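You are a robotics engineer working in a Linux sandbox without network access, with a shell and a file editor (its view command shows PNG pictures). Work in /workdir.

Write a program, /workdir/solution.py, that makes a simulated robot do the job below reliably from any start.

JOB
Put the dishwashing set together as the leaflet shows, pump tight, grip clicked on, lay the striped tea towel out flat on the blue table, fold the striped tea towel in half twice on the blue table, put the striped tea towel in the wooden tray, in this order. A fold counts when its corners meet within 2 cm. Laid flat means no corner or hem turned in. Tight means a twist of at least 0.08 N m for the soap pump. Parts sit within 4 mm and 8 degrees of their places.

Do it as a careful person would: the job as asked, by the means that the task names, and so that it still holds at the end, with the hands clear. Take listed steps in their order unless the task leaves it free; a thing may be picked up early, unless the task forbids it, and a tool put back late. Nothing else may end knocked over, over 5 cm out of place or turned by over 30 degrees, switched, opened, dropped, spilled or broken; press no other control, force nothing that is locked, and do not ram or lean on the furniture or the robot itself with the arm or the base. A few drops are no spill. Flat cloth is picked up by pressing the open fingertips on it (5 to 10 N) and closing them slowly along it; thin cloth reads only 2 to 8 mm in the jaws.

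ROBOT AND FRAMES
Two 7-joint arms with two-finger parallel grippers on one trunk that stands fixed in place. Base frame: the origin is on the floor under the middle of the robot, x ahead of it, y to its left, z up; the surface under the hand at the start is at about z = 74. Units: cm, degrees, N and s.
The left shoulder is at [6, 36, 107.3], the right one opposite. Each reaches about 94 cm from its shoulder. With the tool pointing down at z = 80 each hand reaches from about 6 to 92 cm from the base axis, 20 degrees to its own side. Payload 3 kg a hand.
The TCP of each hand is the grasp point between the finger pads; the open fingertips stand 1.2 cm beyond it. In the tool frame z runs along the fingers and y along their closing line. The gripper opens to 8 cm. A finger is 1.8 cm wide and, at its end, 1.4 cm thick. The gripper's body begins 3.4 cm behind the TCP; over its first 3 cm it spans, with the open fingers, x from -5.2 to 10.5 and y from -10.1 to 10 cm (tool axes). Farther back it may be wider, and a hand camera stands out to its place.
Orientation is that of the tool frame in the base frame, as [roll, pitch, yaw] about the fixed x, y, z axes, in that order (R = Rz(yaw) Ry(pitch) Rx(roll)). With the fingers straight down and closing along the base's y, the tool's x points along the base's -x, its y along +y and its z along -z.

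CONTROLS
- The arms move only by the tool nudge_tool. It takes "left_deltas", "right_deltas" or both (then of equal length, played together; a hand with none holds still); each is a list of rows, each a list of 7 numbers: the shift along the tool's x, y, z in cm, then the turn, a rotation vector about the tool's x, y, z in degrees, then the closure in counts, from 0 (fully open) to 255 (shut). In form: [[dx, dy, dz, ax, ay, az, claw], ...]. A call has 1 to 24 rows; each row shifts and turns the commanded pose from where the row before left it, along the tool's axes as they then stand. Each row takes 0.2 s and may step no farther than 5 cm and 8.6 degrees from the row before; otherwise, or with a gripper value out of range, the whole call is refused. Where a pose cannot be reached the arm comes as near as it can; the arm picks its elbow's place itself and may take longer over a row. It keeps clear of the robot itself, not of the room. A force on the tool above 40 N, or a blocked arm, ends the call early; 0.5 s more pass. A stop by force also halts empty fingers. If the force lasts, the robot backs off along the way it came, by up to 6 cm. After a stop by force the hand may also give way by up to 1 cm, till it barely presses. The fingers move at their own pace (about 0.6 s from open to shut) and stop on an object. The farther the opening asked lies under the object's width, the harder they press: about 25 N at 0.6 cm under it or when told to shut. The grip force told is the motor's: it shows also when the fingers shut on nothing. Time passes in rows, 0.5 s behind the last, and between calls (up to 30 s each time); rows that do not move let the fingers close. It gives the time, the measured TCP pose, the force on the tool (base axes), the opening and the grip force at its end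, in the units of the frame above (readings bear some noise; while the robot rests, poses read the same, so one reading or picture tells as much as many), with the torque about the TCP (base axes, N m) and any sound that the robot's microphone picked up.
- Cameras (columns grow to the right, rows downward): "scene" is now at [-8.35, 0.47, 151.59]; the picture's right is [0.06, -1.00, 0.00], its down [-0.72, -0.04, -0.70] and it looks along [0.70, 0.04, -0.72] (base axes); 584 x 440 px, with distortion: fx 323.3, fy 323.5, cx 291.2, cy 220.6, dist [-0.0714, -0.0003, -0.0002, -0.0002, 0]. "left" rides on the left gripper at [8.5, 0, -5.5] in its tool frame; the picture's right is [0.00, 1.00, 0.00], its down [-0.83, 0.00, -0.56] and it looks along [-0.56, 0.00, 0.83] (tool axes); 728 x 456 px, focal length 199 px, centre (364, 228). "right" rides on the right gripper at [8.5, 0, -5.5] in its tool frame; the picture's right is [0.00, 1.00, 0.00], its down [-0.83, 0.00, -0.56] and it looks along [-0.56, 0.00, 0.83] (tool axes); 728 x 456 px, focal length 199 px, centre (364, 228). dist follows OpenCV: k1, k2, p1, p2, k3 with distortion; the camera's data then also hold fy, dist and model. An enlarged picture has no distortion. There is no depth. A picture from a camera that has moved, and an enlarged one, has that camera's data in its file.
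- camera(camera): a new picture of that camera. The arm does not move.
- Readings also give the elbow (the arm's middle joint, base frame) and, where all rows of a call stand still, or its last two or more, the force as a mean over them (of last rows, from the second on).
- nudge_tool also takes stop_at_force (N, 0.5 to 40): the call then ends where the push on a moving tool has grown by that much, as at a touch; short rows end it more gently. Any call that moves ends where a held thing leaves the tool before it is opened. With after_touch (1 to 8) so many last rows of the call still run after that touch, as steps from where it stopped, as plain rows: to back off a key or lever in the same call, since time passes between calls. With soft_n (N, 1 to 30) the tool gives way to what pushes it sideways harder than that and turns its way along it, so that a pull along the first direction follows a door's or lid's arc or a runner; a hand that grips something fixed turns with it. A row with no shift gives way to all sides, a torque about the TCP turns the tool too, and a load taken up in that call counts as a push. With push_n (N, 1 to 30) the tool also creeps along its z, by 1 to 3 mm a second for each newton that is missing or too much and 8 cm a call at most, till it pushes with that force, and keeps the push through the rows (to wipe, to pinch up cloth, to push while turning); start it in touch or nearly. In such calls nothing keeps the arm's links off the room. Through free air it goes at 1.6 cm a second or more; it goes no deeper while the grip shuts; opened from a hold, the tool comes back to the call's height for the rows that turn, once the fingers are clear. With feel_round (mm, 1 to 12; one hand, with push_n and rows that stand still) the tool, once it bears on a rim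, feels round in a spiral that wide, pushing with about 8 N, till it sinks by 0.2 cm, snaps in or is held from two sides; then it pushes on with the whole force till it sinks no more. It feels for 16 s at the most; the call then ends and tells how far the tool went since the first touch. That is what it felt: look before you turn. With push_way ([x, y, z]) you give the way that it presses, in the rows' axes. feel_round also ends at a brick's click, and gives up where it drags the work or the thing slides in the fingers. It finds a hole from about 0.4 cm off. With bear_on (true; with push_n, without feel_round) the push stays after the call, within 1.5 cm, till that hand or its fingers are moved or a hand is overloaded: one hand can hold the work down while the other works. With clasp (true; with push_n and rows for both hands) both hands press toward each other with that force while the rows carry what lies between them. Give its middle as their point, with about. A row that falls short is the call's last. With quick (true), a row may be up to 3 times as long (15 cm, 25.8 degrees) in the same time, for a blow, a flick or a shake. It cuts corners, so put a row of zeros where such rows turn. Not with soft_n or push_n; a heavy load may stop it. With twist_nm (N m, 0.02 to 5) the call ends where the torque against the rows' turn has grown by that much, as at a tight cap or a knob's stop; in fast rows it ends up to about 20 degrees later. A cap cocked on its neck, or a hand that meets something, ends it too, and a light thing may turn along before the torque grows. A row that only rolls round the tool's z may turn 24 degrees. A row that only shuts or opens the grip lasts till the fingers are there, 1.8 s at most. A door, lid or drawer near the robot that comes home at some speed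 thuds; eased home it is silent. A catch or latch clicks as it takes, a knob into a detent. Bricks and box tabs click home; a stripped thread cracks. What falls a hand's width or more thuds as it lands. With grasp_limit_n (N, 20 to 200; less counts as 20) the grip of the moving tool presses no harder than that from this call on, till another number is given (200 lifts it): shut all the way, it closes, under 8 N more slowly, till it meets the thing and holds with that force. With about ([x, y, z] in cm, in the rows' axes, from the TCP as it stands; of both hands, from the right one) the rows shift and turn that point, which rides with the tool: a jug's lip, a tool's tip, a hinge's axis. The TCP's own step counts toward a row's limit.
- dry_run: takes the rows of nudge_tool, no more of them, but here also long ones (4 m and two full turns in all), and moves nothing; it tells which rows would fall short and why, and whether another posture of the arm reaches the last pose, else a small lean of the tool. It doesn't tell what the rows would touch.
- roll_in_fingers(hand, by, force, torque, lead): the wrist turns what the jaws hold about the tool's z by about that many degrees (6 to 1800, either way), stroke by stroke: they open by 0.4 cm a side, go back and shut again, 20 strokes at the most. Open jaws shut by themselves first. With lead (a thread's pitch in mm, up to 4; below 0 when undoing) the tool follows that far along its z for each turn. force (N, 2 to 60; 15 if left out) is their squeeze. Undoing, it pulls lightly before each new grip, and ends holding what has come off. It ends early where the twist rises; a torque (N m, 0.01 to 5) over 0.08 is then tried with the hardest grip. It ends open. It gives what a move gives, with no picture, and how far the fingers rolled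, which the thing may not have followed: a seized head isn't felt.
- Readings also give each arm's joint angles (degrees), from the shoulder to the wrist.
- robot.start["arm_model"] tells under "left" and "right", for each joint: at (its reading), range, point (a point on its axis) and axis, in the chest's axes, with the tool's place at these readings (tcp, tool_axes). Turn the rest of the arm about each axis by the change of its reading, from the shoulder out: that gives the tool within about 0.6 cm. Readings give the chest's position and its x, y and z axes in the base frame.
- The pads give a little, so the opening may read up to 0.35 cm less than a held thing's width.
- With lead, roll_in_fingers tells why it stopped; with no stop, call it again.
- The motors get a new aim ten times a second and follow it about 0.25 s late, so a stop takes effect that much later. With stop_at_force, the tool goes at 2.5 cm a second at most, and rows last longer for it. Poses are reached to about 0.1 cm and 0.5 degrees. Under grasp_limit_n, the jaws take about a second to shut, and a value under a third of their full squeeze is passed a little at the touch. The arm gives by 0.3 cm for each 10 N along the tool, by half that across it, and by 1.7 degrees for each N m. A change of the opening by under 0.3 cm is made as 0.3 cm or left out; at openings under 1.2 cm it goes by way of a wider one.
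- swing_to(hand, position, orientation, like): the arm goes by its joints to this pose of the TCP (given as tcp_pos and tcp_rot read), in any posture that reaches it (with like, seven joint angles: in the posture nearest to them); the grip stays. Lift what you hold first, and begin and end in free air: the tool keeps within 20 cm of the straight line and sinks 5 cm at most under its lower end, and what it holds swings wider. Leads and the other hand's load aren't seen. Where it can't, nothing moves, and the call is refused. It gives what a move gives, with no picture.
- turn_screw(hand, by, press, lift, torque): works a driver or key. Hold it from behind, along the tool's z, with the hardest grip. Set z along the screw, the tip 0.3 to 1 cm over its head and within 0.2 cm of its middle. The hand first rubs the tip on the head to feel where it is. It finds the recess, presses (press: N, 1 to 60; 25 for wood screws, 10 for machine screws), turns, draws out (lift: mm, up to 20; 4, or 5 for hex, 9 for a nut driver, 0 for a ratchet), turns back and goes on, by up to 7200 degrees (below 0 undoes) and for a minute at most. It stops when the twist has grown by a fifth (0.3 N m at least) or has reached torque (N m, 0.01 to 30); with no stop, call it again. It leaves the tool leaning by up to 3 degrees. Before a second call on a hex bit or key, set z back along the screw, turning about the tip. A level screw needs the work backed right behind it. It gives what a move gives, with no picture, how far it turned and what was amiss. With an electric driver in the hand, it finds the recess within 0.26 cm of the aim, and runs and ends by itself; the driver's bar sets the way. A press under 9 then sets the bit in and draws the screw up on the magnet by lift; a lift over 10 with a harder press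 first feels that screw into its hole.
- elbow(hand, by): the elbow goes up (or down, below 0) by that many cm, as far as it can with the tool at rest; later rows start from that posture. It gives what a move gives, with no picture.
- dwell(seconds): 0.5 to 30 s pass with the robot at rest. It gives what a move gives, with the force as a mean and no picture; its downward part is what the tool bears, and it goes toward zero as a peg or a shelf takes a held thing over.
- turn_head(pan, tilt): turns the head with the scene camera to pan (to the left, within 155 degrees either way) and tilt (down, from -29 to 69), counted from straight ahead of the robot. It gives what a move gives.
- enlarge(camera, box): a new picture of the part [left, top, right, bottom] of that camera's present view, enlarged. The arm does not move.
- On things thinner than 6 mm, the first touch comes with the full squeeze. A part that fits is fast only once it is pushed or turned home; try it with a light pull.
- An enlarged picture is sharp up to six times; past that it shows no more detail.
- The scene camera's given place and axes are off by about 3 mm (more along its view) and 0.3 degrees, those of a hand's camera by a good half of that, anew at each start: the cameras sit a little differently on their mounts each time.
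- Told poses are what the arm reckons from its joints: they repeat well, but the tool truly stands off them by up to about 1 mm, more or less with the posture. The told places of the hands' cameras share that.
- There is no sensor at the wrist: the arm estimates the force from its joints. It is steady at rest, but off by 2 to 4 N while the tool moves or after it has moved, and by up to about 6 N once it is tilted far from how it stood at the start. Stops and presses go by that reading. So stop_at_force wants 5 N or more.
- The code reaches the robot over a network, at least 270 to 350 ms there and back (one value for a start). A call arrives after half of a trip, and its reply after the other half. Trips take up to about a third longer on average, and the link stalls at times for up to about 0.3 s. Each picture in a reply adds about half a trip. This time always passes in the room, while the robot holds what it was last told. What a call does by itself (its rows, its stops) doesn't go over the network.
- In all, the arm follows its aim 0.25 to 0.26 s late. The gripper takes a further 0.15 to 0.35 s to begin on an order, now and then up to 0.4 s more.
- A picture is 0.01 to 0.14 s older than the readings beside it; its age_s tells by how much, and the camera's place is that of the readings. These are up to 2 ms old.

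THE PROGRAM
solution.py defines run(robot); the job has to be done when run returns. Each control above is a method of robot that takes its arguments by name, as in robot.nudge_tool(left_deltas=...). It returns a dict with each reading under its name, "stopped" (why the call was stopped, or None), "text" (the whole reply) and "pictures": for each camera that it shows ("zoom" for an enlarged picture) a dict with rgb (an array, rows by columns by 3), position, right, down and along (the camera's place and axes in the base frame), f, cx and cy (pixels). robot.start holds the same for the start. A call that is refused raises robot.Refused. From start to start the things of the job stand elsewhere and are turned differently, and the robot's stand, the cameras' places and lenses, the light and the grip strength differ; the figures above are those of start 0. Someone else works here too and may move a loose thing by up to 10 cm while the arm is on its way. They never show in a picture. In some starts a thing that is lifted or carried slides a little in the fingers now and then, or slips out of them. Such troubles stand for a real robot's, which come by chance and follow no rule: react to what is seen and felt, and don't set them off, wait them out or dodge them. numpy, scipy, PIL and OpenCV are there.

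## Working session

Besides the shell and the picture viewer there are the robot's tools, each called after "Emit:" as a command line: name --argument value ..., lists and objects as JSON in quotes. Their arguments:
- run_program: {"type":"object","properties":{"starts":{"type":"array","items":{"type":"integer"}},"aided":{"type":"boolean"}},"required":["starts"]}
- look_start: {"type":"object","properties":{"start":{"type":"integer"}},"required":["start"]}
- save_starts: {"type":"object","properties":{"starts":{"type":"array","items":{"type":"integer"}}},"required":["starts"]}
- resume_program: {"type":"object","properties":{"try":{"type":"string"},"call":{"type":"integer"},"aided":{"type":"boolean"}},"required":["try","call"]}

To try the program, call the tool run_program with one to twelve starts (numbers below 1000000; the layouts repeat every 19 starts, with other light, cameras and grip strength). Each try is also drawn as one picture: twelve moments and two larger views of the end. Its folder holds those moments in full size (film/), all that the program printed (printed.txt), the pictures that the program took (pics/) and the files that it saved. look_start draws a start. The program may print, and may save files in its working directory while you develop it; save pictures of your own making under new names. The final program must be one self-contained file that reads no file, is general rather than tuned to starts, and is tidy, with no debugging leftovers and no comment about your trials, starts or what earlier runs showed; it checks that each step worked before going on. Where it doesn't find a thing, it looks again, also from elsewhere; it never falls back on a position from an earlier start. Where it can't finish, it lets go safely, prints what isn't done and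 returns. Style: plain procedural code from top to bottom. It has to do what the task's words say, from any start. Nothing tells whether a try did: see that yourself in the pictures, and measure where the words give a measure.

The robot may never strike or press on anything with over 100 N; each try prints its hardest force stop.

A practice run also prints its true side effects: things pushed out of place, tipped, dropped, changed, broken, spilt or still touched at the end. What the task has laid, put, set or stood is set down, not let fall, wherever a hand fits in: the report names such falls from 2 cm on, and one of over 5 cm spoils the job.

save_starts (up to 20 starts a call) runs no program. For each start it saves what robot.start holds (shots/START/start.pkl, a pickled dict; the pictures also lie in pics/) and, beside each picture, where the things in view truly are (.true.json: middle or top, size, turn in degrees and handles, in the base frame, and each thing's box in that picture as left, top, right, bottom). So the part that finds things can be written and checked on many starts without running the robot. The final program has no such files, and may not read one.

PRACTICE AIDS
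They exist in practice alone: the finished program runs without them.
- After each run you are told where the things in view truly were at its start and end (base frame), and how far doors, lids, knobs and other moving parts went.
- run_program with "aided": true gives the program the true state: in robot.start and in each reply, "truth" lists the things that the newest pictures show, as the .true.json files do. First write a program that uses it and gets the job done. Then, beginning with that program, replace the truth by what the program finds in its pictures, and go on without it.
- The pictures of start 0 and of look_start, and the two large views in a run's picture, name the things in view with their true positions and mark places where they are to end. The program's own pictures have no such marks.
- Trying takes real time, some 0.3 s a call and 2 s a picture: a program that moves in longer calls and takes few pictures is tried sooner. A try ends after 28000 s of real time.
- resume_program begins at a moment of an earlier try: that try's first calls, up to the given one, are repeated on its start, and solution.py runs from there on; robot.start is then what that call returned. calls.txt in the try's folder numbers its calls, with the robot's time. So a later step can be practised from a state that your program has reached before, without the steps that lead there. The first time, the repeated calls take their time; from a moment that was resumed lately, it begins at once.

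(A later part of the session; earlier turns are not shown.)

```bash
cd /workdir && cat src/e_plan.py src/f_atowel.py src/f_look.py src/g_take.py
```

```text
# ---------------------------------------------------------------- keeping clear of things

# Boxes in the tool frame, each (lowest corner, highest corner).
HAND_BOXES = [((-1.7, -10.2, -5.0), (1.7, 10.2, -3.4)), ((-2.4, -10.2, -8.0), (2.4, 10.2, -5.0)),
              ((-3.2, -10.2, -11.5), (3.2, 10.2, -8.0)), ((-5.2, -1.7, -8.9), (0.0, 1.7, -4.3)),
              ((7.2, -1.5, -8.7), (11.0, 1.5, -4.5)), ((0.0, -1.5, -11.5), (9.0, 1.5, -6.4)),
              ((-4.6, -4.6, -16.0), (4.6, 4.6, -11.5)), ((-6.0, -6.0, -27.0), (6.0, 6.0, -16.0))]
FINGER_STEPS = [(-0.3, 1.2, 1.5), (-1.8, -0.3, 2.0), (-3.4, -1.8, 2.6)]
CORNERS = np.array([[x, y, z] for x in (0, 1) for y in (0, 1) for z in (0, 1)])
world = {"things": {}, "table": None, "towel": np.zeros((0, 3)), "seated": []}


def finger_boxes(narrowest, widest):
    """The room that the fingers take up between two openings."""
    return [((-0.9, min(inner, outer), back), (0.9, max(inner, outer), front))
            for back, front, thickness in FINGER_STEPS
            for inner, outer in np.outer([-1, 1], [narrowest / 2, widest / 2 + thickness])]


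def obstacles(*but):
    things = [apply(frame, MODELS[name]["points"]) for name, frame in world["things"].items() if name not in but]
    return np.concatenate([world["towel"], *things])


def clearance(pose, boxes, points):
    """The least gap between the boxes at this tool pose and the points, up to 3 cm."""
    low, high = np.moveaxis(np.array(boxes, float), 1, 0)
    local = apply(inverse(pose), points)
    local = local[((local > low.min(0) - 3) & (local < high.max(0) + 3)).all(1)]
    beyond = np.maximum(low[:, None] - local, local - high[:, None])
    return (np.linalg.norm(np.maximum(beyond, 0), axis=-1) + np.minimum(beyond.max(-1), 0)).min(initial=3.0)


def height_over_table(pose, boxes):
    low, high = np.moveaxis(np.array(boxes, float), 1, 0)
    return apply(pose, low[:, None] + CORNERS * (high - low)[:, None])[..., 2].min() - TABLE


def room_at(pose, fingers, points, own=np.zeros((0, 3))):
    """The least gap round the hand at a pose and on its way in. Only the fingers may touch the own points."""
    gaps = [height_over_table(pose, HAND_BOXES), height_over_table(pose, fingers) + 0.8,
            clearance(pose, HAND_BOXES, own) + 0.8]
    for back in (0, 2.5, 5, 7.5):
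        if min(gaps) > 0:
            gaps.append(clearance(pose @ shift(z=-back), HAND_BOXES + fingers, points))
    return min(gaps)


def way_over(hand, start, goal, boxes, points):
    """Stops from start to goal that lead up, across and down, no higher and no farther round than is needed to pass the points."""
    best = None
    sideways = np.cross([0, 0, 1], unit(goal[:3, 3] - start[:3, 3]))
    for detour in (0, 9, -9, 18, -18):
        for height in min(start[2, 3], goal[2, 3]) + np.arange(0, 24, 2.0):
            up, down = (raised(pose, max(height - pose[2, 3], 0)) for pose in (start, goal))
            middle = shift(*detour * sideways) @ between(hand, up, down, count=2)[0]
            gap = min(min(clearance(pose, boxes, points), height_over_table(pose, boxes), arm_stretch(hand, pose) - 20.5)
                      for pose in between(hand, up, middle, 2.0) + between(hand, middle, down, 2.0))
            if best is None or gap > best[0] + 0.2:
                best = gap, [up, middle, down, goal]
            if gap > 1.5:
                break
        if best[0] > 1:
            break
    note("way", best[0], detour)
    return best[1]


def travel(hand, goal, load=(), but=()):
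    """Takes the hand, and the load's boxes, over everything to the goal."""
    boxes = HAND_BOXES + finger_boxes(opening(hand), max(opening(hand), 8 - state["claw"][hand] * 8 / 255)) + list(load)
    stopped = move(hand, *way_over(hand, tool(hand), goal, boxes, obstacles(*but)))
    if stopped:
        raise Setback(f"the {hand} hand was stopped on its way: {stopped}")
    if np.linalg.norm(tool(hand)[:3, 3] - goal[:3, 3]) > 1.5:
        raise Setback(f"the {hand} hand fell short")


def towel_heap(view):
    """Points over the crumpled towel, for the hands to keep clear of."""
    grid = floor_grid(*world["table"], 1.0)
    yellow = sample(likeness(view, "yellow"), project(view, grid + [0, 0, 2]), cv2.BORDER_CONSTANT) > 0.5
    labels, count = ndimage.label(ndimage.binary_dilation(yellow, iterations=2))
    heap = labels == 1 + np.bincount(labels[yellow], minlength=count + 2)[1:].argmax()
    depth = ndimage.distance_transform_edt(heap)[heap]
    return np.concatenate([grid[heap] + np.outer(share * np.minimum(depth * 1.5, 7), [0, 0, 1]) for share in (0.5, 1)])


# ---------------------------------------------------------------- looking

PARTS = ["stand", "pink pad", "blue pad", "bottle", "cake", "brush head", "brush grip", "insert", "cup", "pump"]
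PARKED = {"left": pointing_down([30, 62, 112]), "right": pointing_down([30, -58, 112])}
UNTWISTED = [-45, -40, 0, 148, 0, 72, -45]
FOUND, CONFIRMED = 0.3, 0.21
HAND_SHOWS_FROM_ROW = 386
lenses = {}


def learn_lenses():
    """Notes each camera's lens, and how it sits on its carrier."""
    for camera, picture in state["reading"]["pictures"].items():
        frame = shift(*picture["position"])
        frame[:3, :3] = np.transpose([picture["right"], picture["down"], picture["along"]])
        lenses[camera] = dict(mount=frame if camera == "scene" else inverse(tool(camera)) @ frame, error=np.zeros(3),
                              f=picture["f"], cx=picture["cx"], cy=picture["cy"], size=picture["rgb"].shape[1::-1])


def look(camera, centre=None, radius=None):
    """An enlarged view of a ball round the centre; without one, of all that the camera sees."""
    lens = lenses[camera]
    carrier = np.eye(4) if camera == "scene" else tool(camera)
    size = np.array(lens["size"])
    room = size if camera == "scene" else size * [1, HAND_SHOWS_FROM_ROW / size[1]]
    middle, half = room / 2, size / 2 * room[1] / size[1]
    if centre is not None:
        x, y, depth = apply(inverse(carrier @ lens["mount"]), centre)
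        depth = max(depth, 2.0)
        half = size / size[1] * np.clip(lens["f"] * radius * np.linalg.norm([x, y, depth]) / depth ** 2, size[1] / 12, half[1])
        middle = np.clip([lens["cx"] + lens["f"] * x / depth, lens["cy"] + lens["f"] * y / depth], half, room - half)
    picture = state["robot"].enlarge(camera=camera, box=[int(edge) for edge in np.r_[middle - half, middle + half]])
    blockers = [] if camera == "scene" else [(hand_model(opening(camera)), carrier)]
    view = as_view(picture["pictures"]["zoom"], blockers, lens.get("table_blueness"))
    lens.setdefault("table_blueness", view["table_blueness"])
    view.update(axes=carrier[:3, :3], position=view["position"] + carrier[:3, :3] @ lens["error"])
    return view


def middle_of(name, frame=None):
    points = MODELS[name]["points"]
    return apply(world["things"][name] if frame is None else frame, (points.min(0) + points.max(0)) / 2)


def radius_of(name):
    return np.linalg.norm(np.ptp(MODELS[name]["points"], axis=0)) / 2


def bodies(*but):
    return [(MODELS[name], frame) for name, frame in world["things"].items() if name not in but]


def set_place(name, frame):
    """Notes a thing's place. What sits in the organizer goes with it."""
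    for part in world["seated"] if name == "organizer" else []:
        world["things"][part] = frame @ inverse(world["things"][name]) @ world["things"][part]
    world["things"][name] = frame


def park(*hands):
    for hand in hands:
        here = tool(hand)
        move(hand, raised(here, max(100 - here[2, 3], 0)), PARKED[hand])


def overhead(hand, x, y, height=30.0):
    """A pose from which the hand's camera looks straight down on the place, or as nearly as the arm reaches."""
    offset = np.array([x + 7, y]) - SHOULDERS[hand]
    return pointing_down([*SHOULDERS[hand] + unit(offset) * min(np.linalg.norm(offset), 70), TABLE + height], tilt=17)


def look_down(hand, x, y, height=30.0, load=(), but=()):
    travel(hand, overhead(hand, x, y, height), load, but)
    return look(hand, [x, y, TABLE], 0.72 * (height + 8))


def find(views, name, area, rests=None, least=FOUND):
    """Searches the area for the thing and notes where it is. Gives whether it was found."""
    (front, back), (right, left) = world["table"]
    area = np.clip(area[0], front + 1, back), np.clip(area[1], right, left - 1)
    matches = [search(views, name, rests or RESTS[name], area, bodies(name))]
    if name == "pump" and "stand" in world["things"]:
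        hanging = world["things"]["stand"] @ shift(z=8.5)
        matches += [judge(views, name, hanging @ turn(z=yaw), table_ways(FULL_TURN), bodies(name)) for yaw in FULL_TURN]
    score, frame = max(matches, key=lambda match: match[0])
    note("find", name, score, frame)
    found = score > least and middle_of(name, frame)[0] > front
    if found:
        set_place(name, frame)
    return found


def around(point, reach):
    return (point[0] - reach, point[0] + reach), (point[1] - reach, point[1] + reach)


def look_for(name, load=(), but=()):
    """Finds a thing that is not where it was, and may have fallen over: first round there, then all over the table."""
    (front, _), (_, left) = world["table"]
    places = [(front + depth, left - width) for width in (15, 40, 65) for depth in (12, 30)]
    if name in world["things"]:
        x, y, _ = middle_of(name)
        places = [(x, y), (x + 5, y - 8), (x - 3, y + 8)] + sorted(places, key=lambda place: np.hypot(place[0] - x, place[1] - y))
    rests = RESTS[name] + [(FALLEN_OVER[name], FULL_TURN)] if name in FALLEN_OVER else None
    for place in places:
        if find([look_down("left", *place, 26, load, but)], name, around(place, 20), rests):
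            return
    raise Setback(f"the {name} was not found")


def calibrate():
    """Sees the organizer from several sides, which tells where it is and how far the left camera sits off its mount."""
    equations, seen, views = [np.c_[np.zeros((3, 2)), np.eye(3) / 20]], [np.zeros(3)], []
    for yaw, offset in ((-75, 2), (0, -6), (0, 3), (75, 2)):
        centre = middle_of("organizer")
        travel("left", pointing_down(centre + [0, 0, 16], yaw) @ shift(x=offset))
        views.append(look("left", centre, 12.5))
        sight = unit(centre - views[-1]["position"])
        ways = table_ways(range(0, 360, 6)) + [[*0.5 * sight, 0, 0, 0]]
        score, frame = max((judge(views[-1:], "organizer", world["things"]["organizer"], ways, bodies("organizer"),
                                  (spread, 0.6, 0.3, 0.1)) for spread in (1.0, 1.5, 2.0)), key=lambda match: match[0])
        if score < FOUND:
            return False
        weights = np.eye(3) - 0.6 * np.outer(sight, sight)
        equations.append(weights @ np.c_[np.eye(3)[:, :2], -views[-1]["axes"]])
        seen.append(weights @ (apply(frame, [0, 0, 3]) - [0, 0, TABLE + 3]))
    solution, misfit = np.linalg.lstsq(np.concatenate(equations), np.concatenate(seen), rcond=None)[:2]
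    note("calibrate", solution, misfit)
    if misfit[0] > 0.05:
        return False
    lenses["left"]["error"] += solution[2:]
    for view in views:
        view["position"] += view["axes"] @ solution[2:]
    frame[:3, 3] = *solution[:2], TABLE
    world["things"]["organizer"] = fit(views, MODELS["organizer"], frame, ways[:3], bodies("organizer"), (0.3, 0.1))[0]
    world["things"]["leaflet"] = fit(views, MODELS["leaflet"], world["things"]["leaflet"], ways[:3], bodies("leaflet"), (2, 1, 0.3))[0]
    return True


def survey():
    """Finds the table and everything on it."""
    learn_lenses()
    play({hand: between(hand, tool(hand), PARKED[hand], count=24) for hand in PARKED})
    scene = look("scene")
    world["table"] = (front, back), (right, left) = table_area(scene)
    world["things"]["leaflet"] = find_leaflet(scene, world["table"])
    find([scene], "tray", world["table"])
    world["tray rim"] = world["things"]["tray"][1, 3] + 11
    views = [look_down("left", front + 19, left - width) for width in (22, 58)]
    world["towel"] = towel_heap(views[1])
    area = (front, front + 44), (left - 88, left)
    found = find(views, "organizer", area)
    for attempt in range(4):
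        if attempt or not found:
            look_for("organizer")
        if calibrate():
            break
    else:
        raise Setback("the organizer could not be measured")
    for view in views:
        view["position"] += view["axes"] @ lenses["left"]["error"]
    for name in [name for name in PARTS if not find(views, name, area)]:
        look_for(name)


# ---------------------------------------------------------------- taking and carrying parts (left hand)

ANY_YAW = range(0, 360, 10)
STAND_OFF = 7.0

# A way to hold a part: the heights of the grasp point in its frame, its width there, the tool's yaws and tilts in
# its frame, how far it gives in the fingers, and the grasp point's x.
Hold = namedtuple("Hold", "part heights width yaws tilts gives x", defaults=[0.5, 0.0])
SLIGHT, SLANTED, SIDEWAYS = (0, 15, -15, 30, -30), (-36, -42, -50, -58), (90, -90, 75, -75, 105, -105, 120, -120)
STANDING_HOLDS = {hold.part: hold for hold in [
    Hold("insert", (3.7, 4.6), 0.3, (0, 180), SLIGHT, 0.2),
    Hold("pink pad", (4.0, 4.6, 5.2), 6.4, (90, 270), SLIGHT, 4.0),
    Hold("blue pad", (4.0, 4.6, 5.2), 6.4, (90, 270), SLIGHT, 4.0),
    Hold("bottle", (7.3,), 4.8, ANY_YAW, SLIGHT),
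    Hold("pump", (1.95,), 3.6, ANY_YAW, (0,)),
    Hold("cup", (3.1,), 5.2, ANY_YAW, (0, 12, -12)),
    Hold("cake", (1.95,), 4.2, ANY_YAW, (0, 12, -12)),
    Hold("brush head", (3.3,), 4.0, ANY_YAW, (0, 15, -15)),
    Hold("brush grip", (2.9,), 3.6, ANY_YAW, (0, 15, -15))]}
LYING_HOLDS = {hold.part: hold for hold in [
    Hold("insert", (3.8,), 6.0, (90, 270), (-15, -27, 15, 27)),
    Hold("pink pad", (4.0,), 6.4, (90, 270), SLANTED, 4.0),
    Hold("blue pad", (4.0,), 6.4, (90, 270), SLANTED, 4.0),
    Hold("bottle", (6.3,), 4.8, ANY_YAW, SLANTED),
    Hold("pump", (1.1,), 3.6, ANY_YAW, (-55, -62, -70, -78, 78, 70)),
    Hold("cup", (3.1,), 5.2, ANY_YAW, SLANTED),
    Hold("brush head", (3.1,), 4.0, ANY_YAW, SLANTED),
    Hold("brush grip", (2.7,), 3.6, ANY_YAW, SLANTED)]}
PARTITION = Hold("organizer", (2.6,), 1.4, (90, 270), (0, 12, -12), 0.5, 2.1)

# Further ways to hold the parts, good enough for moving them to where there is more room.
SPARE_HOLDS = [*(hold._replace(tilts=SLIGHT + (45, -45)) for hold in STANDING_HOLDS.values() if hold.part != "pump"),
               *(hold._replace(tilts=SIDEWAYS) for hold in LYING_HOLDS.values()),
               Hold("pump", (-3.0, -4.5, -6.0), 0.46, ANY_YAW, SIDEWAYS + (135, -135), 0.3),
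               *(Hold(pad, (4.3, 5.2), 2.5, (0, 180), SLIGHT, 2.0) for pad in ("pink pad", "blue pad"))]


def gape(hold, margin):
    return min(hold.width + 2 * margin, 8.0)


def own_points(names):
    return np.concatenate([np.zeros((0, 3))] + [apply(world["things"][name], MODELS[name]["points"]) for name in names])


def grasp_kinds(hold):
    """The tool's poses in the part's frame. Those of one kind differ only by a turn that leaves the part alike."""
    return [[pointing_down([hold.x, 0, height], yaw, tilt) for yaw in hold.yaws] for tilt in hold.tilts for height in hold.heights]


def spares_spout(hold, grasp):
    points = MODELS["pump"]["points"]
    return hold.part != "pump" or clearance(grasp, finger_boxes(hold.width, gape(hold, 0.8)), points[points[:, 2] > 3]) > 0.25


def roomy(poses, hold, margin, touched):
    """The tool poses that leave room round the hand, best first, each (merit, pose). The fingers may meet the touched things."""
    fingers = finger_boxes(hold.width, gape(hold, margin))
    points, own, rated = obstacles(hold.part, *touched), own_points(touched), []
    for pose in poses:
        twist = abs(wrist_turn("left", pose))
        stretch = min(arm_stretch("left", pose), arm_stretch("left", pose @ shift(z=-STAND_OFF)))
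        if twist < 140 and stretch > 22.5 and pose[2, 2] < -0.15:
            room = room_at(pose, fingers, points, own)
            if room > 0.25:
                rated.append((min(room, 1.3) - twist / 400 - 2 * abs(pose[2, 1]) - pose[2, 2] / 2 - max(27 - stretch, 0) / 6, pose))
    return sorted(rated, key=lambda option: -option[0])


def ways_to_take(hold, grasps, frame):
    return roomy([frame @ grasp for grasp in grasps if spares_spout(hold, grasp)], hold, 0.8, [])


def first_in_reach(rated):
    """The best of the rated poses that the arm can get to, or None."""
    for _, pose in rated[:8]:
        above = pose @ shift(z=-STAND_OFF)
        if trial_shortfall([{"left": stop} for stop in (raised(above, max(tool("left")[2, 3] - above[2, 3], 0)), above, pose)]) < 1:
            return pose
    return None


def plan_carry(hold, frame, seat, under):
    """The tool poses for taking the part at the frame and for putting it on the seat, or None."""
    options = []
    for rank, grasps in enumerate(grasp_kinds(hold)):
        takes = ways_to_take(hold, grasps, frame)
        puts = takes and roomy([seat @ grasp for grasp in grasps], hold, 0.4, under)
        if puts:
            options.append((takes[0][0] + puts[0][0] - 0.1 * rank, takes, puts))
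            if options[-1][0] > 2.8:
                break
    for merit, takes, puts in sorted(options, key=lambda option: -option[0]):
        take, put = first_in_reach(takes), first_in_reach(puts)
        if take is not None and put is not None:
            note("plan", hold.part, merit, take, put)
            return take, put
    return None


def still_there(name):
    """Looks at a thing from where the left hand is, and notes its place exactly if it is about where it was."""
    view = look("left", middle_of(name), radius_of(name) + 1.5)
    frame = world["things"][name]
    score, frame = judge([view], name, frame, resting_ways(name, frame), bodies(name), (1.0, 0.5, 0.2, 0.1))
    note("recheck", name, score, frame)
    if score > CONFIRMED:
        set_place(name, frame)
    return score > CONFIRMED


def approach(hold, take):
    """Brings the open hand before the part. Gives the pose for taking it, as seen from there."""
    grasp = inverse(world["things"][hold.part]) @ take
    state["hold"], state["claw"]["left"] = hold, claw_for(gape(hold, 0.8))
    for _ in range(3):
        travel("left", take @ shift(z=-STAND_OFF))
        if not still_there(hold.part):
            break
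        planned, take = take, world["things"][hold.part] @ grasp
        if np.linalg.norm(planned[:3, 3] - take[:3, 3]) < 0.6:
            return take
        if not roomy([take], hold, 0.8, []):
            break
    raise Setback(f"the {hold.part} is not where it was")


def holds_something(hand):
    return opening(hand) > 0.1 and state["reading"][hand + "_gripper_force"] > 4


def holds_part():
    return holds_something("left") and -state["hold"].gives < opening("left") - state["hold"].width < 0.3


def grip_part(hold, take):
    """Goes in from the stand-off and shuts the fingers. Notes the part's frame in the tool's."""
    move("left", take @ shift(z=-STAND_OFF + 1))
    move("left", take, step=0.5, stop_at_force=10)
    if np.linalg.norm(tool("left")[:3, 3] - take[:3, 3]) > 0.45:
        move("left", tool("left") @ shift(z=-STAND_OFF))
        raise Setback(f"the hand did not get to the {hold.part}")
    frame = world["things"][hold.part]
    held = inverse(tool("left")) @ frame
    state.update(taken_at=take, held=shift(y=-apply(held @ inverse(frame), take[:3, 3])[1]) @ held)
    if hold.gives > 1:
        set_fingers("left", max(hold.width - hold.gives, 0), grasp_limit_n=20)
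        command("dwell", seconds=2)
    else:
        set_fingers("left", 0, grasp_limit_n=40)
    note("grip", hold.part)
    if not holds_part():
        let_go(0.8)
        raise Setback(f"the fingers did not get hold of the {hold.part}")


def allow_for_slide():
    """Looks whether the held part has slid down in the fingers."""
    name, frame = state["hold"].part, tool("left") @ state["held"]
    view = look("left", middle_of(name, frame), radius_of(name) + 2)
    matches = [judge([view], name, raised(frame, -slide), [[0, 0, 0.2, 0, 0, 0]], [], (0.5, 0.2)) for slide in np.arange(0, 2.1, 0.4)]
    score, seen = max(matches, key=lambda match: match[0])
    note("held", name, matches[0][0], score, seen[2, 3] - frame[2, 3])
    if score > max(matches[0][0] + 0.1, FOUND):
        state["held"] = inverse(tool("left")) @ seen


def let_go(margin=0.4):
    start = tool("left")
    world["things"][state["hold"].part] = start @ state["held"]
    set_fingers("left", gape(state["hold"], margin))
    move("left", start @ shift(z=-2), step=1.0)
    move("left", start @ shift(z=-STAND_OFF))


def load():
    """The box round the held part, with some room below for a slide."""
    points = apply(state["held"], MODELS[state["hold"].part]["points"])
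    points = np.concatenate([points, points - 0.6 * tool("left")[2, :3]])
    return [(points.min(0), points.max(0))]


def carry(goal):
    """Lifts the held part and takes it over everything to the tool pose."""
    name = state["hold"].part
    if move("left", raised(tool("left"), 1.5), step=0.75) or not holds_part():
        raise Setback(f"the {name} slipped in the fingers")
    travel("left", goal, load(), [name])
    if not holds_part():
        raise Setback(f"the {name} slipped in the fingers")


def put_down(pose, height):
    """Lowers the held part from that height over the tool pose till it bears on something, and lets go."""
    if np.linalg.norm(tool("left")[:2, 3] - pose[:2, 3]) > 1.5:
        travel("left", raised(pose, height), [(low - height / 2, high + height / 2) for low, high in load()], [state["hold"].part])
    move("left", raised(pose, 0.1), step=0.4, stop_at_force=5)
    let_go(0.8)


def free_hand():
    """After a setback: puts back what the fingers still hold or have caught, and notes about where the part is."""
    if state["claw"]["left"] <= claw_for(gape(state["hold"], 0.3)):
        return
    command("dwell", seconds=1.5)
    name, place = state["hold"].part, state["taken_at"] @ state["held"]
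    if holds_something("left"):
        put_down(state["taken_at"], 2 if holds_part() else 2 * radius_of(name))
    else:
        place[:2, 3] = tool("left")[:2, 3]
        set_fingers("left", gape(state["hold"], 0.8))
    world["things"][name] = place


def free_spots(name):
    """Places on the table within reach of the left hand, some way apart, the roomiest first."""
    (front, _), (_, left) = world["table"]
    grid = floor_grid((front + 7, front + 46), (left - 85, left - 8), 2.0).reshape(-1, 3)
    room = cKDTree(obstacles()[:, :2]).query(grid[:, :2])[0]
    reach = np.linalg.norm(grid[:, :2] - SHOULDERS["left"], axis=1)
    spots = []
    for index in np.argsort(np.maximum(np.abs(reach - 50) - 10, 0) / 3 - np.minimum(room, 14)):
        if room[index] > radius_of(name) + 1 and reach[index] < 76 and all(np.linalg.norm(grid[index] - other) > 3.5 for other in spots):
            spots.append(grid[index])
    return spots[:16]


def carry_over(hold, take, put):
    """Takes a part from one place on the table to another, and sees how it has come to stand."""
    note("aside", hold.part, hold.width, fmt(pose_numbers("left", take), 0), fmt(pose_numbers("left", put), 0))
    grip_part(hold, approach(hold, take))
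    carry(raised(put, 2.5))
    put_down(put, 2.5)
    look_for(hold.part)


def move_aside(name, suits):
    """Takes a part as it lies and lays it down where there is room, turned so that its new frame suits. Gives whether it could."""
    frame = world["things"][name]
    for hold in [hold for hold in SPARE_HOLDS if hold.part == name]:
        take = first_in_reach(ways_to_take(hold, sum(grasp_kinds(hold), []), frame))
        for place in [] if take is None else free_spots(name):
            for yaw in sorted(range(-180, 180, 30), key=abs):
                change = shift(*place[:2]) @ turn(z=yaw) @ shift(*-middle_of(name)[:2])
                puts = roomy([change @ take], hold, 0.8, [])
                if puts and suits(name, change @ frame) and first_in_reach(puts) is not None:
                    carry_over(hold, take, change @ take)
                    return True
    return False
```

```bash
cd /workdir && cat src/h_set.py src/b_models.py dev/full.py
```

```text
# ---------------------------------------------------------------- the dishwashing set

# Each part's seat in the organizer's frame; the height of the rim that it has to pass; how far over its seat it is
# let go, where the fingers do not fit in with it or it has yet to be screwed down; and the things under it.
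Seat = namedtuple("Seat", "place rim over under")
SEATS = {
    "insert": Seat((SQUARE_WELL, 0, WELL_FLOOR), 3.0, 0.0, ["organizer"]),
    "pink pad": Seat((SQUARE_WELL, 1.7, WELL_FLOOR + 0.4), 5.6, 0.0, ["organizer", "insert"]),
    "blue pad": Seat((SQUARE_WELL, -1.7, WELL_FLOOR + 0.4), 6.4, 0.0, ["organizer", "insert"]),
    "bottle": Seat((BOTTLE_WELL, 0, WELL_FLOOR), 3.0, 0.0, ["organizer"]),
    "pump": Seat((BOTTLE_WELL, 0, WELL_FLOOR + 8.45), 18.2, 0.7, ["bottle"]),
    "cup": Seat((CUP_WELL, 0, WELL_FLOOR), 3.0, 0.25, ["organizer"]),
    "cake": Seat((CUP_WELL, 0, WELL_FLOOR + 0.4), 3.9, 1.8, ["organizer", "cup"]),
    "brush head": Seat((CUP_WELL, 0, WELL_FLOOR + 1.6), 3.9, 0.0, ["cup", "cake"]),
    "brush grip": Seat((CUP_WELL, 0, WELL_FLOOR + 5.2), 7.2, 0.0, ["brush head"]),
}
TAKEN_BY = {"pump": "bottle", "cake": "cup", "brush head": "cup", "brush grip": "brush head"}
TRIES_ROUND_A_RIM = [radius * turn(z=angle)[:2, 0] for radius in (0.28, 0.55) for angle in (0, 180, 60, 240, 120, 300)]
THREAD_PITCH, THREAD_TURNS = 0.3, 2


def seat_of(name):
    """Where the part belongs: in line with the part that takes it, which has some play in the organizer."""
    seat = world["things"]["organizer"] @ shift(*SEATS[name].place)
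    if name in TAKEN_BY:
        seat[:2, 3] = world["things"][TAKEN_BY[name]][:2, 3]
    return seat


def hold_for(name, frame):
    return STANDING_HOLDS[name] if frame[2, 2] > 0.75 else LYING_HOLDS[name]


def plan_seating(name, frame):
    return plan_carry(hold_for(name, frame), frame, raised(seat_of(name), SEATS[name].over), SEATS[name].under)


def over_seat(name, put):
    """The tool pose nearest to put in which the held part is in line with its seat, where it is let go."""
    seat = raised(seat_of(name), SEATS[name].over)
    yaw = heading((inverse(seat) @ put @ state["held"])[:2, 1]) - 90
    return seat @ turn(z=yaw if state["hold"].yaws is ANY_YAW else 180 * round(yaw / 180)) @ inverse(state["held"])


def organizer_stayed(name):
    """Sees from over the seat whether the organizer, or the bottle in it, has stayed. If not, it is found anew."""
    target = "bottle" if name == "pump" else "organizer"
    frame = world["things"][target]
    view = look("left", middle_of(target), radius_of(target) + 1)
    others = bodies(target, name) + [(MODELS[name], tool("left") @ state["held"])]
    score, frame = judge([view], target, frame, resting_ways(target, frame), others, (0.6, 0.3, 0.1))
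    note("target", target, score, frame)
    if score < CONFIRMED:
        look_for("organizer", load(), [name])
    elif score > 1.4 * FOUND:
        set_place(target, frame)
    return score >= CONFIRMED


def press_down(force, rows=3, **options):
    command("nudge_tool", left_deltas=[[0, 0, 0, 0, 0, 0, state["claw"]["left"]]] * rows, push_n=force,
            push_way=(-tool("left")[2, :3]).tolist(), **options)


def lower_on_seat(name, put):
    """Carries the held part over its seat and lowers it, trying again to the sides if it meets a rim. It is still held then."""
    seat = SEATS[name]
    depth = seat.rim - seat.place[2] - seat.over
    slack = np.clip(depth / 2, 0.4, 0.8)
    carry(raised(over_seat(name, put), depth + 3))
    if not organizer_stayed(name):
        carry(raised(over_seat(name, put), depth + 3))
    if name != "pump":
        allow_for_slide()
    goal = over_seat(name, put)
    move("left", raised(goal, depth + 2.5))
    note("above", name)
    move("left", raised(goal, 0.05), step=0.3, stop_at_force=6)
    for x, y in [] if name == "brush grip" else TRIES_ROUND_A_RIM:
        height = tool("left")[2, 3] - goal[2, 3]
        if height < slack or not holds_part():
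            break
        note("feel", name)
        move("left", raised(tool("left"), 0.7), shift(x, y, height + 0.7) @ goal)
        move("left", shift(x, y, 0.05) @ goal, step=0.3, stop_at_force=6)
    note("lowered", name, tool("left")[2, 3] - goal[2, 3])
    if not holds_part():
        raise Setback(f"the {name} slipped in the fingers")
    if not (click_on() if name == "brush grip" else tool("left")[2, 3] - goal[2, 3] < slack):
        move("left", raised(goal, depth + 3), step=1.0)
        raise Setback(f"the {name} did not go into its place")


def click_on():
    """Presses the held grip on to the brush head till it is heard to snap."""
    for options in (dict(force=15, rows=8), dict(force=22, feel_round=4), dict(force=30, rows=8)):
        if "snap" not in state["heard"]:
            press_down(**options)
    return "snap" in state["heard"]


def seen_on_seat(name):
    """Looks down on the seat. Gives how well the part shows there, upright or leaning, and its frame."""
    seat = seat_of(name) @ turn(z=heading((inverse(seat_of(name)) @ world["things"][name])[:2, 1]) - 90)
    top = max(own_points(["organizer", *world["seated"]])[:, 2].max(), middle_of(name, seat)[2] + 3)
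    travel("left", pointing_down([*seat[:2, 3], top + 5], pose_numbers("left", tool("left"))[3]) @ shift(x=-5))
    view = look("left", middle_of(name, seat), radius_of(name) + 2)
    others = bodies(name, "organizer", "cup")
    ways = resting_ways(name, seat) + [[0, 0, 0.2, 0, 0, 0]]
    upright = judge([view], name, seat, ways, others, (0.7, 0.4, 0.2, 0.1))
    ways += [[0, 0, 0.4, 0, 0, 0], [0, 0, 0, 6, 0, 0], [0, 0, 0, 0, 6, 0]]
    leaning = max((judge([view], name, raised(seat, 1) @ turn(x=x, y=y), ways, others, (1.5, 0.8, 0.4, 0.2))
                   for x, y in ((0, 0), (20, 0), (-20, 0), (0, 20), (0, -20))), key=lambda match: match[0])
    note("verify", name, *upright, upright[1][:3, 3] - seat[:3, 3], leaning[0], np.degrees(np.arccos(leaning[1][2, 2])))
    return leaning if leaning[0] > upright[0] + 0.1 else upright


def half_turn_grasp(spout):
    """The pose, on the pump's collar and clear of the spout, from which the wrist can turn half round."""
    grasps = [pointing_down(world["things"]["pump"][:3, 3] + [0, 0, 1.95], spout + side + skew)
              for side in (0, 180) for skew in (0, -15, 15, -28, 28)]
    return min(grasps, key=lambda grasp: max(abs(wrist_turn("left", grasp) - 90), 40))


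def roll(angle, step, **options):
    count = int(np.ceil(abs(angle) / step))
    return command("nudge_tool", left_deltas=[[0, 0, 0, 0, 0, angle / count, state["claw"]["left"]]] * count, **options)


def screw_pump():
    """Turns the pump down, pressing so that the bottle is held by its foot, and on till the spout points to the side."""
    pump = seen_on_seat("pump")[1]
    spout = heading(pump[:2, 1])
    world["things"]["pump"] = shift(*raised(seat_of("pump"), 0.6)[:3, 3]) @ turn(z=spout - 90)
    least = 360 * THREAD_TURNS + 120
    remaining, turned = least + (spout - least - heading(-seat_of("pump")[:2, 1]) - 8) % 360, 0
    state["claw"]["left"] = claw_for(5.6)
    travel("left", raised(half_turn_grasp(spout), 5.5))
    while turned < 360 * (THREAD_TURNS + 4):
        grasp = half_turn_grasp(spout)
        move("left", raised(grasp, 5.5))
        if move("left", grasp, step=0.5, stop_at_force=10):
            raise Setback("the hand met the pump's spout")
        if not 3.2 < set_fingers("left", 0, grasp_limit_n=60) < 3.9:
            raise Setback("the fingers missed the pump's collar")
        stroke = min(remaining, 180)
        press_down(10)
        roll(stroke, 7.6, push_n=10 if turned + stroke < 360 * THREAD_TURNS - 90 else 20)
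        remaining, turned, spout = remaining - stroke, turned + stroke, spout - stroke
        note("turned", turned, fmt(pose_numbers("left", tool("left"))), state["reading"]["left_ft_torque"])
        tight = remaining == 0 and twist_holds()
        remaining = remaining or 352
        grasp = tool("left")
        set_fingers("left", 5.6)
        move("left", raised(grasp, 5.5))
        down = THREAD_PITCH * max(THREAD_TURNS - turned / 360, 0)
        world["things"]["pump"] = shift(*raised(seat_of("pump"), down)[:3, 3]) @ turn(z=spout - 90)
        if tight:
            return
    raise Setback("the pump did not get tight")


def twist_holds():
    """Takes a fresh grip on the collar and tells whether the pump then stands a good twist."""
    set_fingers("left", 4.4)
    set_fingers("left", 0)
    press_down(25)
    stopped = roll(16, 1.5, push_n=25, twist_nm=0.14)["stopped"]
    note("twist", stopped)
    return "torque" in (stopped or "")


def make_room(name, suits):
    """Moves the loose part that is nearest to the named one, or is that one, to a place that suits."""
    loose = [part for part in SEATS if part not in world["seated"]]
    if not any(move_aside(part, suits) for part in sorted(loose, key=lambda part: np.linalg.norm(middle_of(part) - middle_of(name)))):
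        raise Setback(f"the hand has no room to take the {name} to its place")


def seat_part(name):
    """Takes one part to its place, makes it fast and checks it."""
    for _ in range(4):
        plan = plan_seating(name, world["things"][name])
        if plan:
            break
        make_room(name, lambda part, frame: plan_seating(name, frame) is not None if part == name
                  else np.linalg.norm(middle_of(part, frame) - middle_of(name)) > 16)
    else:
        raise Setback(f"the hand has no room to take the {name} to its place")
    hold = hold_for(name, world["things"][name])
    grip_part(hold, approach(hold, plan[0]))
    state["heard"] = ""
    lower_on_seat(name, plan[1])
    let_go(0.8 if name == "pump" else 0.4)
    if name == "pump":
        screw_pump()
    score, frame = seen_on_seat(name)
    offset = inverse(seat_of(name)) @ frame
    if score < FOUND or np.abs(offset[:2, 3]).max() > 0.6 or offset[2, 3] > 0.8 or offset[2, 2] < 0.97:
        world["things"][name] = frame
        raise Setback(f"the {name} does not sit in its place")
    world["things"][name] = seat_of(name) @ shift(*np.clip(offset[:2, 3], -0.25, 0.25)) @ turn(z=heading(offset[:2, 1]) - 90)
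    world["seated"].append(name)
    note("seated", name)


def leaves_room_for_towel(frame):
    return apply(frame, MODELS["organizer"]["points"])[:, 1].min() > spot(0, LEFT + 11)[1]


def organizer_places():
    """Frames for the organizer that leave room for the towel, the handiest first, each with the loose parts in its way."""
    (front, back), (_, left) = world["table"]
    points = MODELS["organizer"]["points"]
    points = points[points[:, 2] > 2.9][::3]
    trees = {name: cKDTree(own_points([name])[:, :2]) for name in ["stand", "leaflet", *SEATS]}
    rated = []
    for centre in floor_grid((front + 7, back - 7), (left - 24, left - 6), 1.5).reshape(-1, 3):
        for yaw in range(-90, 91, 10):
            place = shift(*centre) @ turn(z=heading(world["things"]["organizer"][:2, 0]) + yaw)
            flat = apply(place, points)[:, :2]
            edge = min(flat[:, 0].min() - front, left - flat[:, 1].max())
            if edge < 2.5 or not leaves_room_for_towel(place):
                continue
            gaps = {name: tree.query(flat)[0].min() for name, tree in trees.items()}
            if min(gaps["stand"], gaps["leaflet"]) > 1.8:
                in_way = [name for name in SEATS if gaps[name] < (4.5 if name == "pump" else 1.5)]
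                reach = np.abs(np.linalg.norm(flat - SHOULDERS["left"], axis=1) - 52).max()
                room = np.minimum([edge, *gaps.values()], 6).sum() / 2 + min(gaps["pump"], 9) / 3
                behind = centre[0] > world["things"]["leaflet"][0, 3]
                rated.append((room - 1.5 * len(in_way) - max(reach - 16, 0) - abs(yaw) / 45 - 2 * behind, place, in_way))
    return [option[1:] for option in sorted(rated, key=lambda option: -option[0])]


def could_be_filled(place):
    """Whether the hand would have room to put each part on its seat, were the organizer at this place."""
    things, enough = world["things"], True
    world["things"] = {"stand": things["stand"], "leaflet": things["leaflet"], "organizer": place}
    for name, seat in SEATS.items():
        hold, frame = STANDING_HOLDS[name], raised(seat_of(name), seat.over)
        enough = enough and any(merit > 0.5 for grasps in grasp_kinds(hold)
                                for merit, _ in roomy([frame @ grasp for grasp in grasps], hold, 0.4, seat.under))
        world["things"][name] = seat_of(name) @ turn(z=180)
    world["things"] = things
    return enough


def out_of_organizers_way(part, frame):
    middle = middle_of(part, frame)
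    return middle[1] < spot(0, LEFT + 2)[1] and np.linalg.norm(middle - middle_of("organizer")) > 17


def shift_organizer():
    """Carries the empty organizer, by its partition, to the end of the table. Loose parts in its way are moved first."""
    for _ in range(8):
        if leaves_room_for_towel(shift(y=2) @ world["things"]["organizer"]):
            return
        takes, stuck = ways_to_take(PARTITION, sum(grasp_kinds(PARTITION), []), world["things"]["organizer"]), set()
        for place, in_way in organizer_places():
            change = place @ inverse(world["things"]["organizer"])
            options = [option for option in takes if stuck.isdisjoint(in_way) and roomy([change @ option[1]], PARTITION, 0.8, in_way)]
            take = first_in_reach(options) if options and could_be_filled(place) else None
            if take is None or first_in_reach([(0, change @ take)]) is None:
                continue
            if not in_way:
                carry_over(PARTITION, take, change @ take)
                break
            if move_aside(in_way[0], out_of_organizers_way):
                break
            stuck.add(in_way[0])
        else:
            make_room("organizer", out_of_organizers_way)
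    raise Setback("there is no room for the organizer beside the towel's place")


def persist(step, hold):
    """Does a step with the held kind of part, and after a setback finds that part again and starts over."""
    for _ in range(7):
        state["hold"] = hold
        try:
            return step()
        except Setback as setback:
            note("SETBACK", setback)
            free_hand()
            if not still_there(state["hold"].part):
                look_for(state["hold"].part)
    raise Setback(f"the {hold.part} could not be put in its place")


def assemble():
    persist(shift_organizer, PARTITION)
    for name in SEATS:
        persist(lambda: seat_part(name), STANDING_HOLDS[name])


BOTTLE_WELL, CUP_WELL, SQUARE_WELL, WELL_FLOOR = -7.7, -1.3, 6.4, 1.0
PAD = model([solid([(0, 3.0, 1.05, 0.1), (0.2, 3.2, 1.25, 0.3), (4.8, 3.2, 1.25, 0.3), (5, 3.0, 1.05, 0.1)])])
MODELS = {
    "organizer": model([solid([(0, 11, 4.2, 1.2), (3, 11, 4.2, 1.2)])],
                       [ring(3, 2.6, 2.6, 2.6) + [BOTTLE_WELL, 0, 0], ring(3, 2.8, 2.8, 2.8) + [CUP_WELL, 0, 0],
                        ring(3, 3.65, 3.35, 0.02) + [SQUARE_WELL, 0, 0]]),
    "insert": model([box((-3.5, 3.5), (-3.2, 3.2), (0, 0.4)), box((-3.0, 3.0), (-0.15, 0.15), (0.4, 4.6))]),
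    "pink pad": PAD,
    "blue pad": PAD,
    "bottle": model([solid([(0, 2.2), (0.2, 2.4), (7.0, 2.4), (7.6, 2.25), (8.2, 1.85)]),
                     solid([(8.2, 1.3), (10.2, 1.3)])], [ring(10.2, 1.15, 1.15, 1.15)]),
    "pump": model([solid([(-7, 0.14), (-6.75, 0.23), (0, 0.23)]), solid([(0, 1.8), (2.1, 1.8)]),
                   solid([(2.1, 0.75), (2.7, 0.75)]), solid([(2.7, 0.4), (4.0, 0.4)]), solid([(4.0, 1.1), (5, 1.1)]),
                   box((-0.38, 0.38), (1.0, 3.6), (4.3, 4.9), 0.1)]),
    "cup": model([solid([(0, 2.35), (0.25, 2.6), (2.9, 2.6)])], [ring(2.9, 2.35, 2.35, 2.35)]),
    "cake": model([solid([(0, 1.9), (0.2, 2.1), (1.2, 2.1)])]),
    "brush head": model([solid([(0, 1.95), (0.2, 2.1), (2.4, 1.75)]), solid([(2.4, 2.0), (3.6, 2.0)]),
                         solid([(3.6, 0.45), (4.35, 0.45), (4.6, 0.25)])]),
    "brush grip": model([solid([(0, 1.2), (1.3, 1.2), (2.15, 1.8), (3.1, 1.8), (3.3, 1.65), (3.55, 1.2), (3.7, 0.5)])]),
    "stand": model([box((-3.4, 3.4), (-3.6, 3.6), (0, 0.8), 0.4), box((-3.4, 3.4), (-2.1, 2.1), (7.6, 8.5), 0.4),
                    box((-3.1, -2.2), (-1.8, 1.8), (0.8, 7.6)), box((2.2, 3.1), (-1.8, 1.8), (0.8, 7.6))],
                   [ring(8.5, 0.8, 0.8, 0.8)]),
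    "tray": model([solid([(0, 14.5, 11, 1.2), (2.2, 14.5, 11, 1.2)])], spacing=1.0),
    "leaflet": model([solid([(0, 0.15, 21, 0.02), (29.7, 0.15, 21, 0.02)], turn(y=27))], spacing=1.0),
    "table": model([box((-30, 30), (-60, 60), (-2.0, 0))], spacing=2.0),
}


def hand_model(width):
    """What the hand's own camera sees of the hand, in the tool frame."""
    fingers = [box((-half, half), sorted([side * width / 2 - side * 0.1, side * (width / 2 + thickness)]), (back, front))
               for side in (-1, 1) for back, front, half, thickness in ((-0.7, 1.25, 1.0, 1.6), (-3.4, -0.7, 1.2, 2.6))]
    return model(fingers + [box((-1.9, 1.9), (-10, 10), (-5, -3.3))], spacing=2.0)


# The mean and the spread of each thing's shades, counted from the table's.
COLOURS = {
    "table": ((-0.05, 0.0, 0.0), (0.3, 0.025, 0.03)),
    "organizer": ((-0.15, 0.015, -0.15), (0.4, 0.03, 0.05)),
    "insert": ((-0.15, 0.115, -0.12), (0.7, 0.03, 0.035)),
    "pink pad": ((-0.3, 0.52, -0.21), (0.4, 0.11, 0.06)),
    "blue pad": ((-0.5, -0.3, 0.38), (0.4, 0.12, 0.11)),
    "bottle": ((-0.95, 0.43, -0.45), (0.4, 0.16, 0.25)),
    "pump": ((-1.2, 0.09, -0.09), (0.35, 0.06, 0.07)),
    "cup": ((-0.1, 0.135, -0.17), (0.35, 0.035, 0.04)),
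    "cake": ((0.05, 0.07, -0.41), (0.35, 0.04, 0.07)),
    "brush head": ((-0.35, 0.3, -0.54), (0.35, 0.08, 0.1)),
    "brush grip": ((-0.75, 0.33, -0.38), (0.3, 0.08, 0.1)),
    "stand": ((-0.4, 0.33, -0.55), (0.45, 0.07, 0.09)),
    "yellow": ((-0.35, 0.37, -1.25), (0.35, 0.06, 0.2)),
    "tray": ((-0.7, 0.37, -0.44), (0.3, 0.07, 0.09)),
}

# The ways in which each thing stands or lies: a rotation, and the headings that look different.
UPRIGHT = np.eye(4)
ROUND, HALF_TURN, FULL_TURN = [0], range(0, 180, 15), range(0, 360, 15)
RESTS = {
    "organizer": [(UPRIGHT, range(0, 360, 6))],
    "insert": [(UPRIGHT, HALF_TURN)],
    "pink pad": [(UPRIGHT, HALF_TURN)],
    "blue pad": [(UPRIGHT, HALF_TURN)],
    "bottle": [(UPRIGHT, ROUND)],
    "pump": [(turn(y=102.3) @ turn(z=roll), FULL_TURN) for roll in (-13.5, 193.5)],
    "cup": [(UPRIGHT, ROUND)],
    "cake": [(UPRIGHT, ROUND)],
    "brush head": [(UPRIGHT, ROUND)],
    "brush grip": [(UPRIGHT, ROUND)],
    "stand": [(UPRIGHT, HALF_TURN)],
    "tray": [(UPRIGHT, range(0, 180, 6))],
}
FALLEN_OVER = {"insert": turn(x=54), "pink pad": turn(x=90), "blue pad": turn(x=90), "bottle": turn(y=90),
               "cup": turn(y=90), "brush head": turn(y=91.7), "brush grip": turn(y=82)}


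import pickle, traceback
T0=time.time(); CAP=[100*60]
_note2=note
def note(kind,*a):
    if kind=='chart':
        t=tr('striped tea towel')
        pickle.dump(dict(origin=a[1].origin,cloth=np.packbits(a[1].cloth),yellow=np.packbits(a[1].yellow),shape=a[1].cloth.shape,truth=t,tray=world['things']['tray']),open('chart%02d.pkl'%NCH[0],'wb'))
        say('REAL %.0f min'%((time.time()-T0)/60))
    if kind=='seated': say('REAL %.0f min'%((time.time()-T0)/60))
    _note2(kind,*a)
_command2=command
def command(name,**k):
    if time.time()-T0>CAP[0]: raise TimeoutError
    return _command2(name,**k)
def traced(name):
    f=globals()[name]
    def g(*a,**k):
        say('>>',name); return f(*a,**k)
    globals()[name]=g
for n in ('fold_across','fold_along','put_in_tray','open_out','spread','see_tray','assemble','do_towel'): traced(n)
_run=run
def run(robot):
    global HOVER
    t=[t for t in robot.start['truth'] if t['name']=='wooden tray']
    if t and (round(t[0]['centre'][0]-20),round(t[0]['centre'][1])) in HIGH: HOVER=0.7
    state['reading']=robot.start; say('HOVER',HOVER)
    try: _run(robot)
    except TimeoutError: say('TIMEOUT')
    except Exception: say('ERR',traceback.format_exc()[-1500:])
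    say('END REAL %.0f min'%((time.time()-T0)/60))
HIGH={(40,-32),(45,-42),(30,-37),(25,-37),(30,-52),(25,-32)}
```

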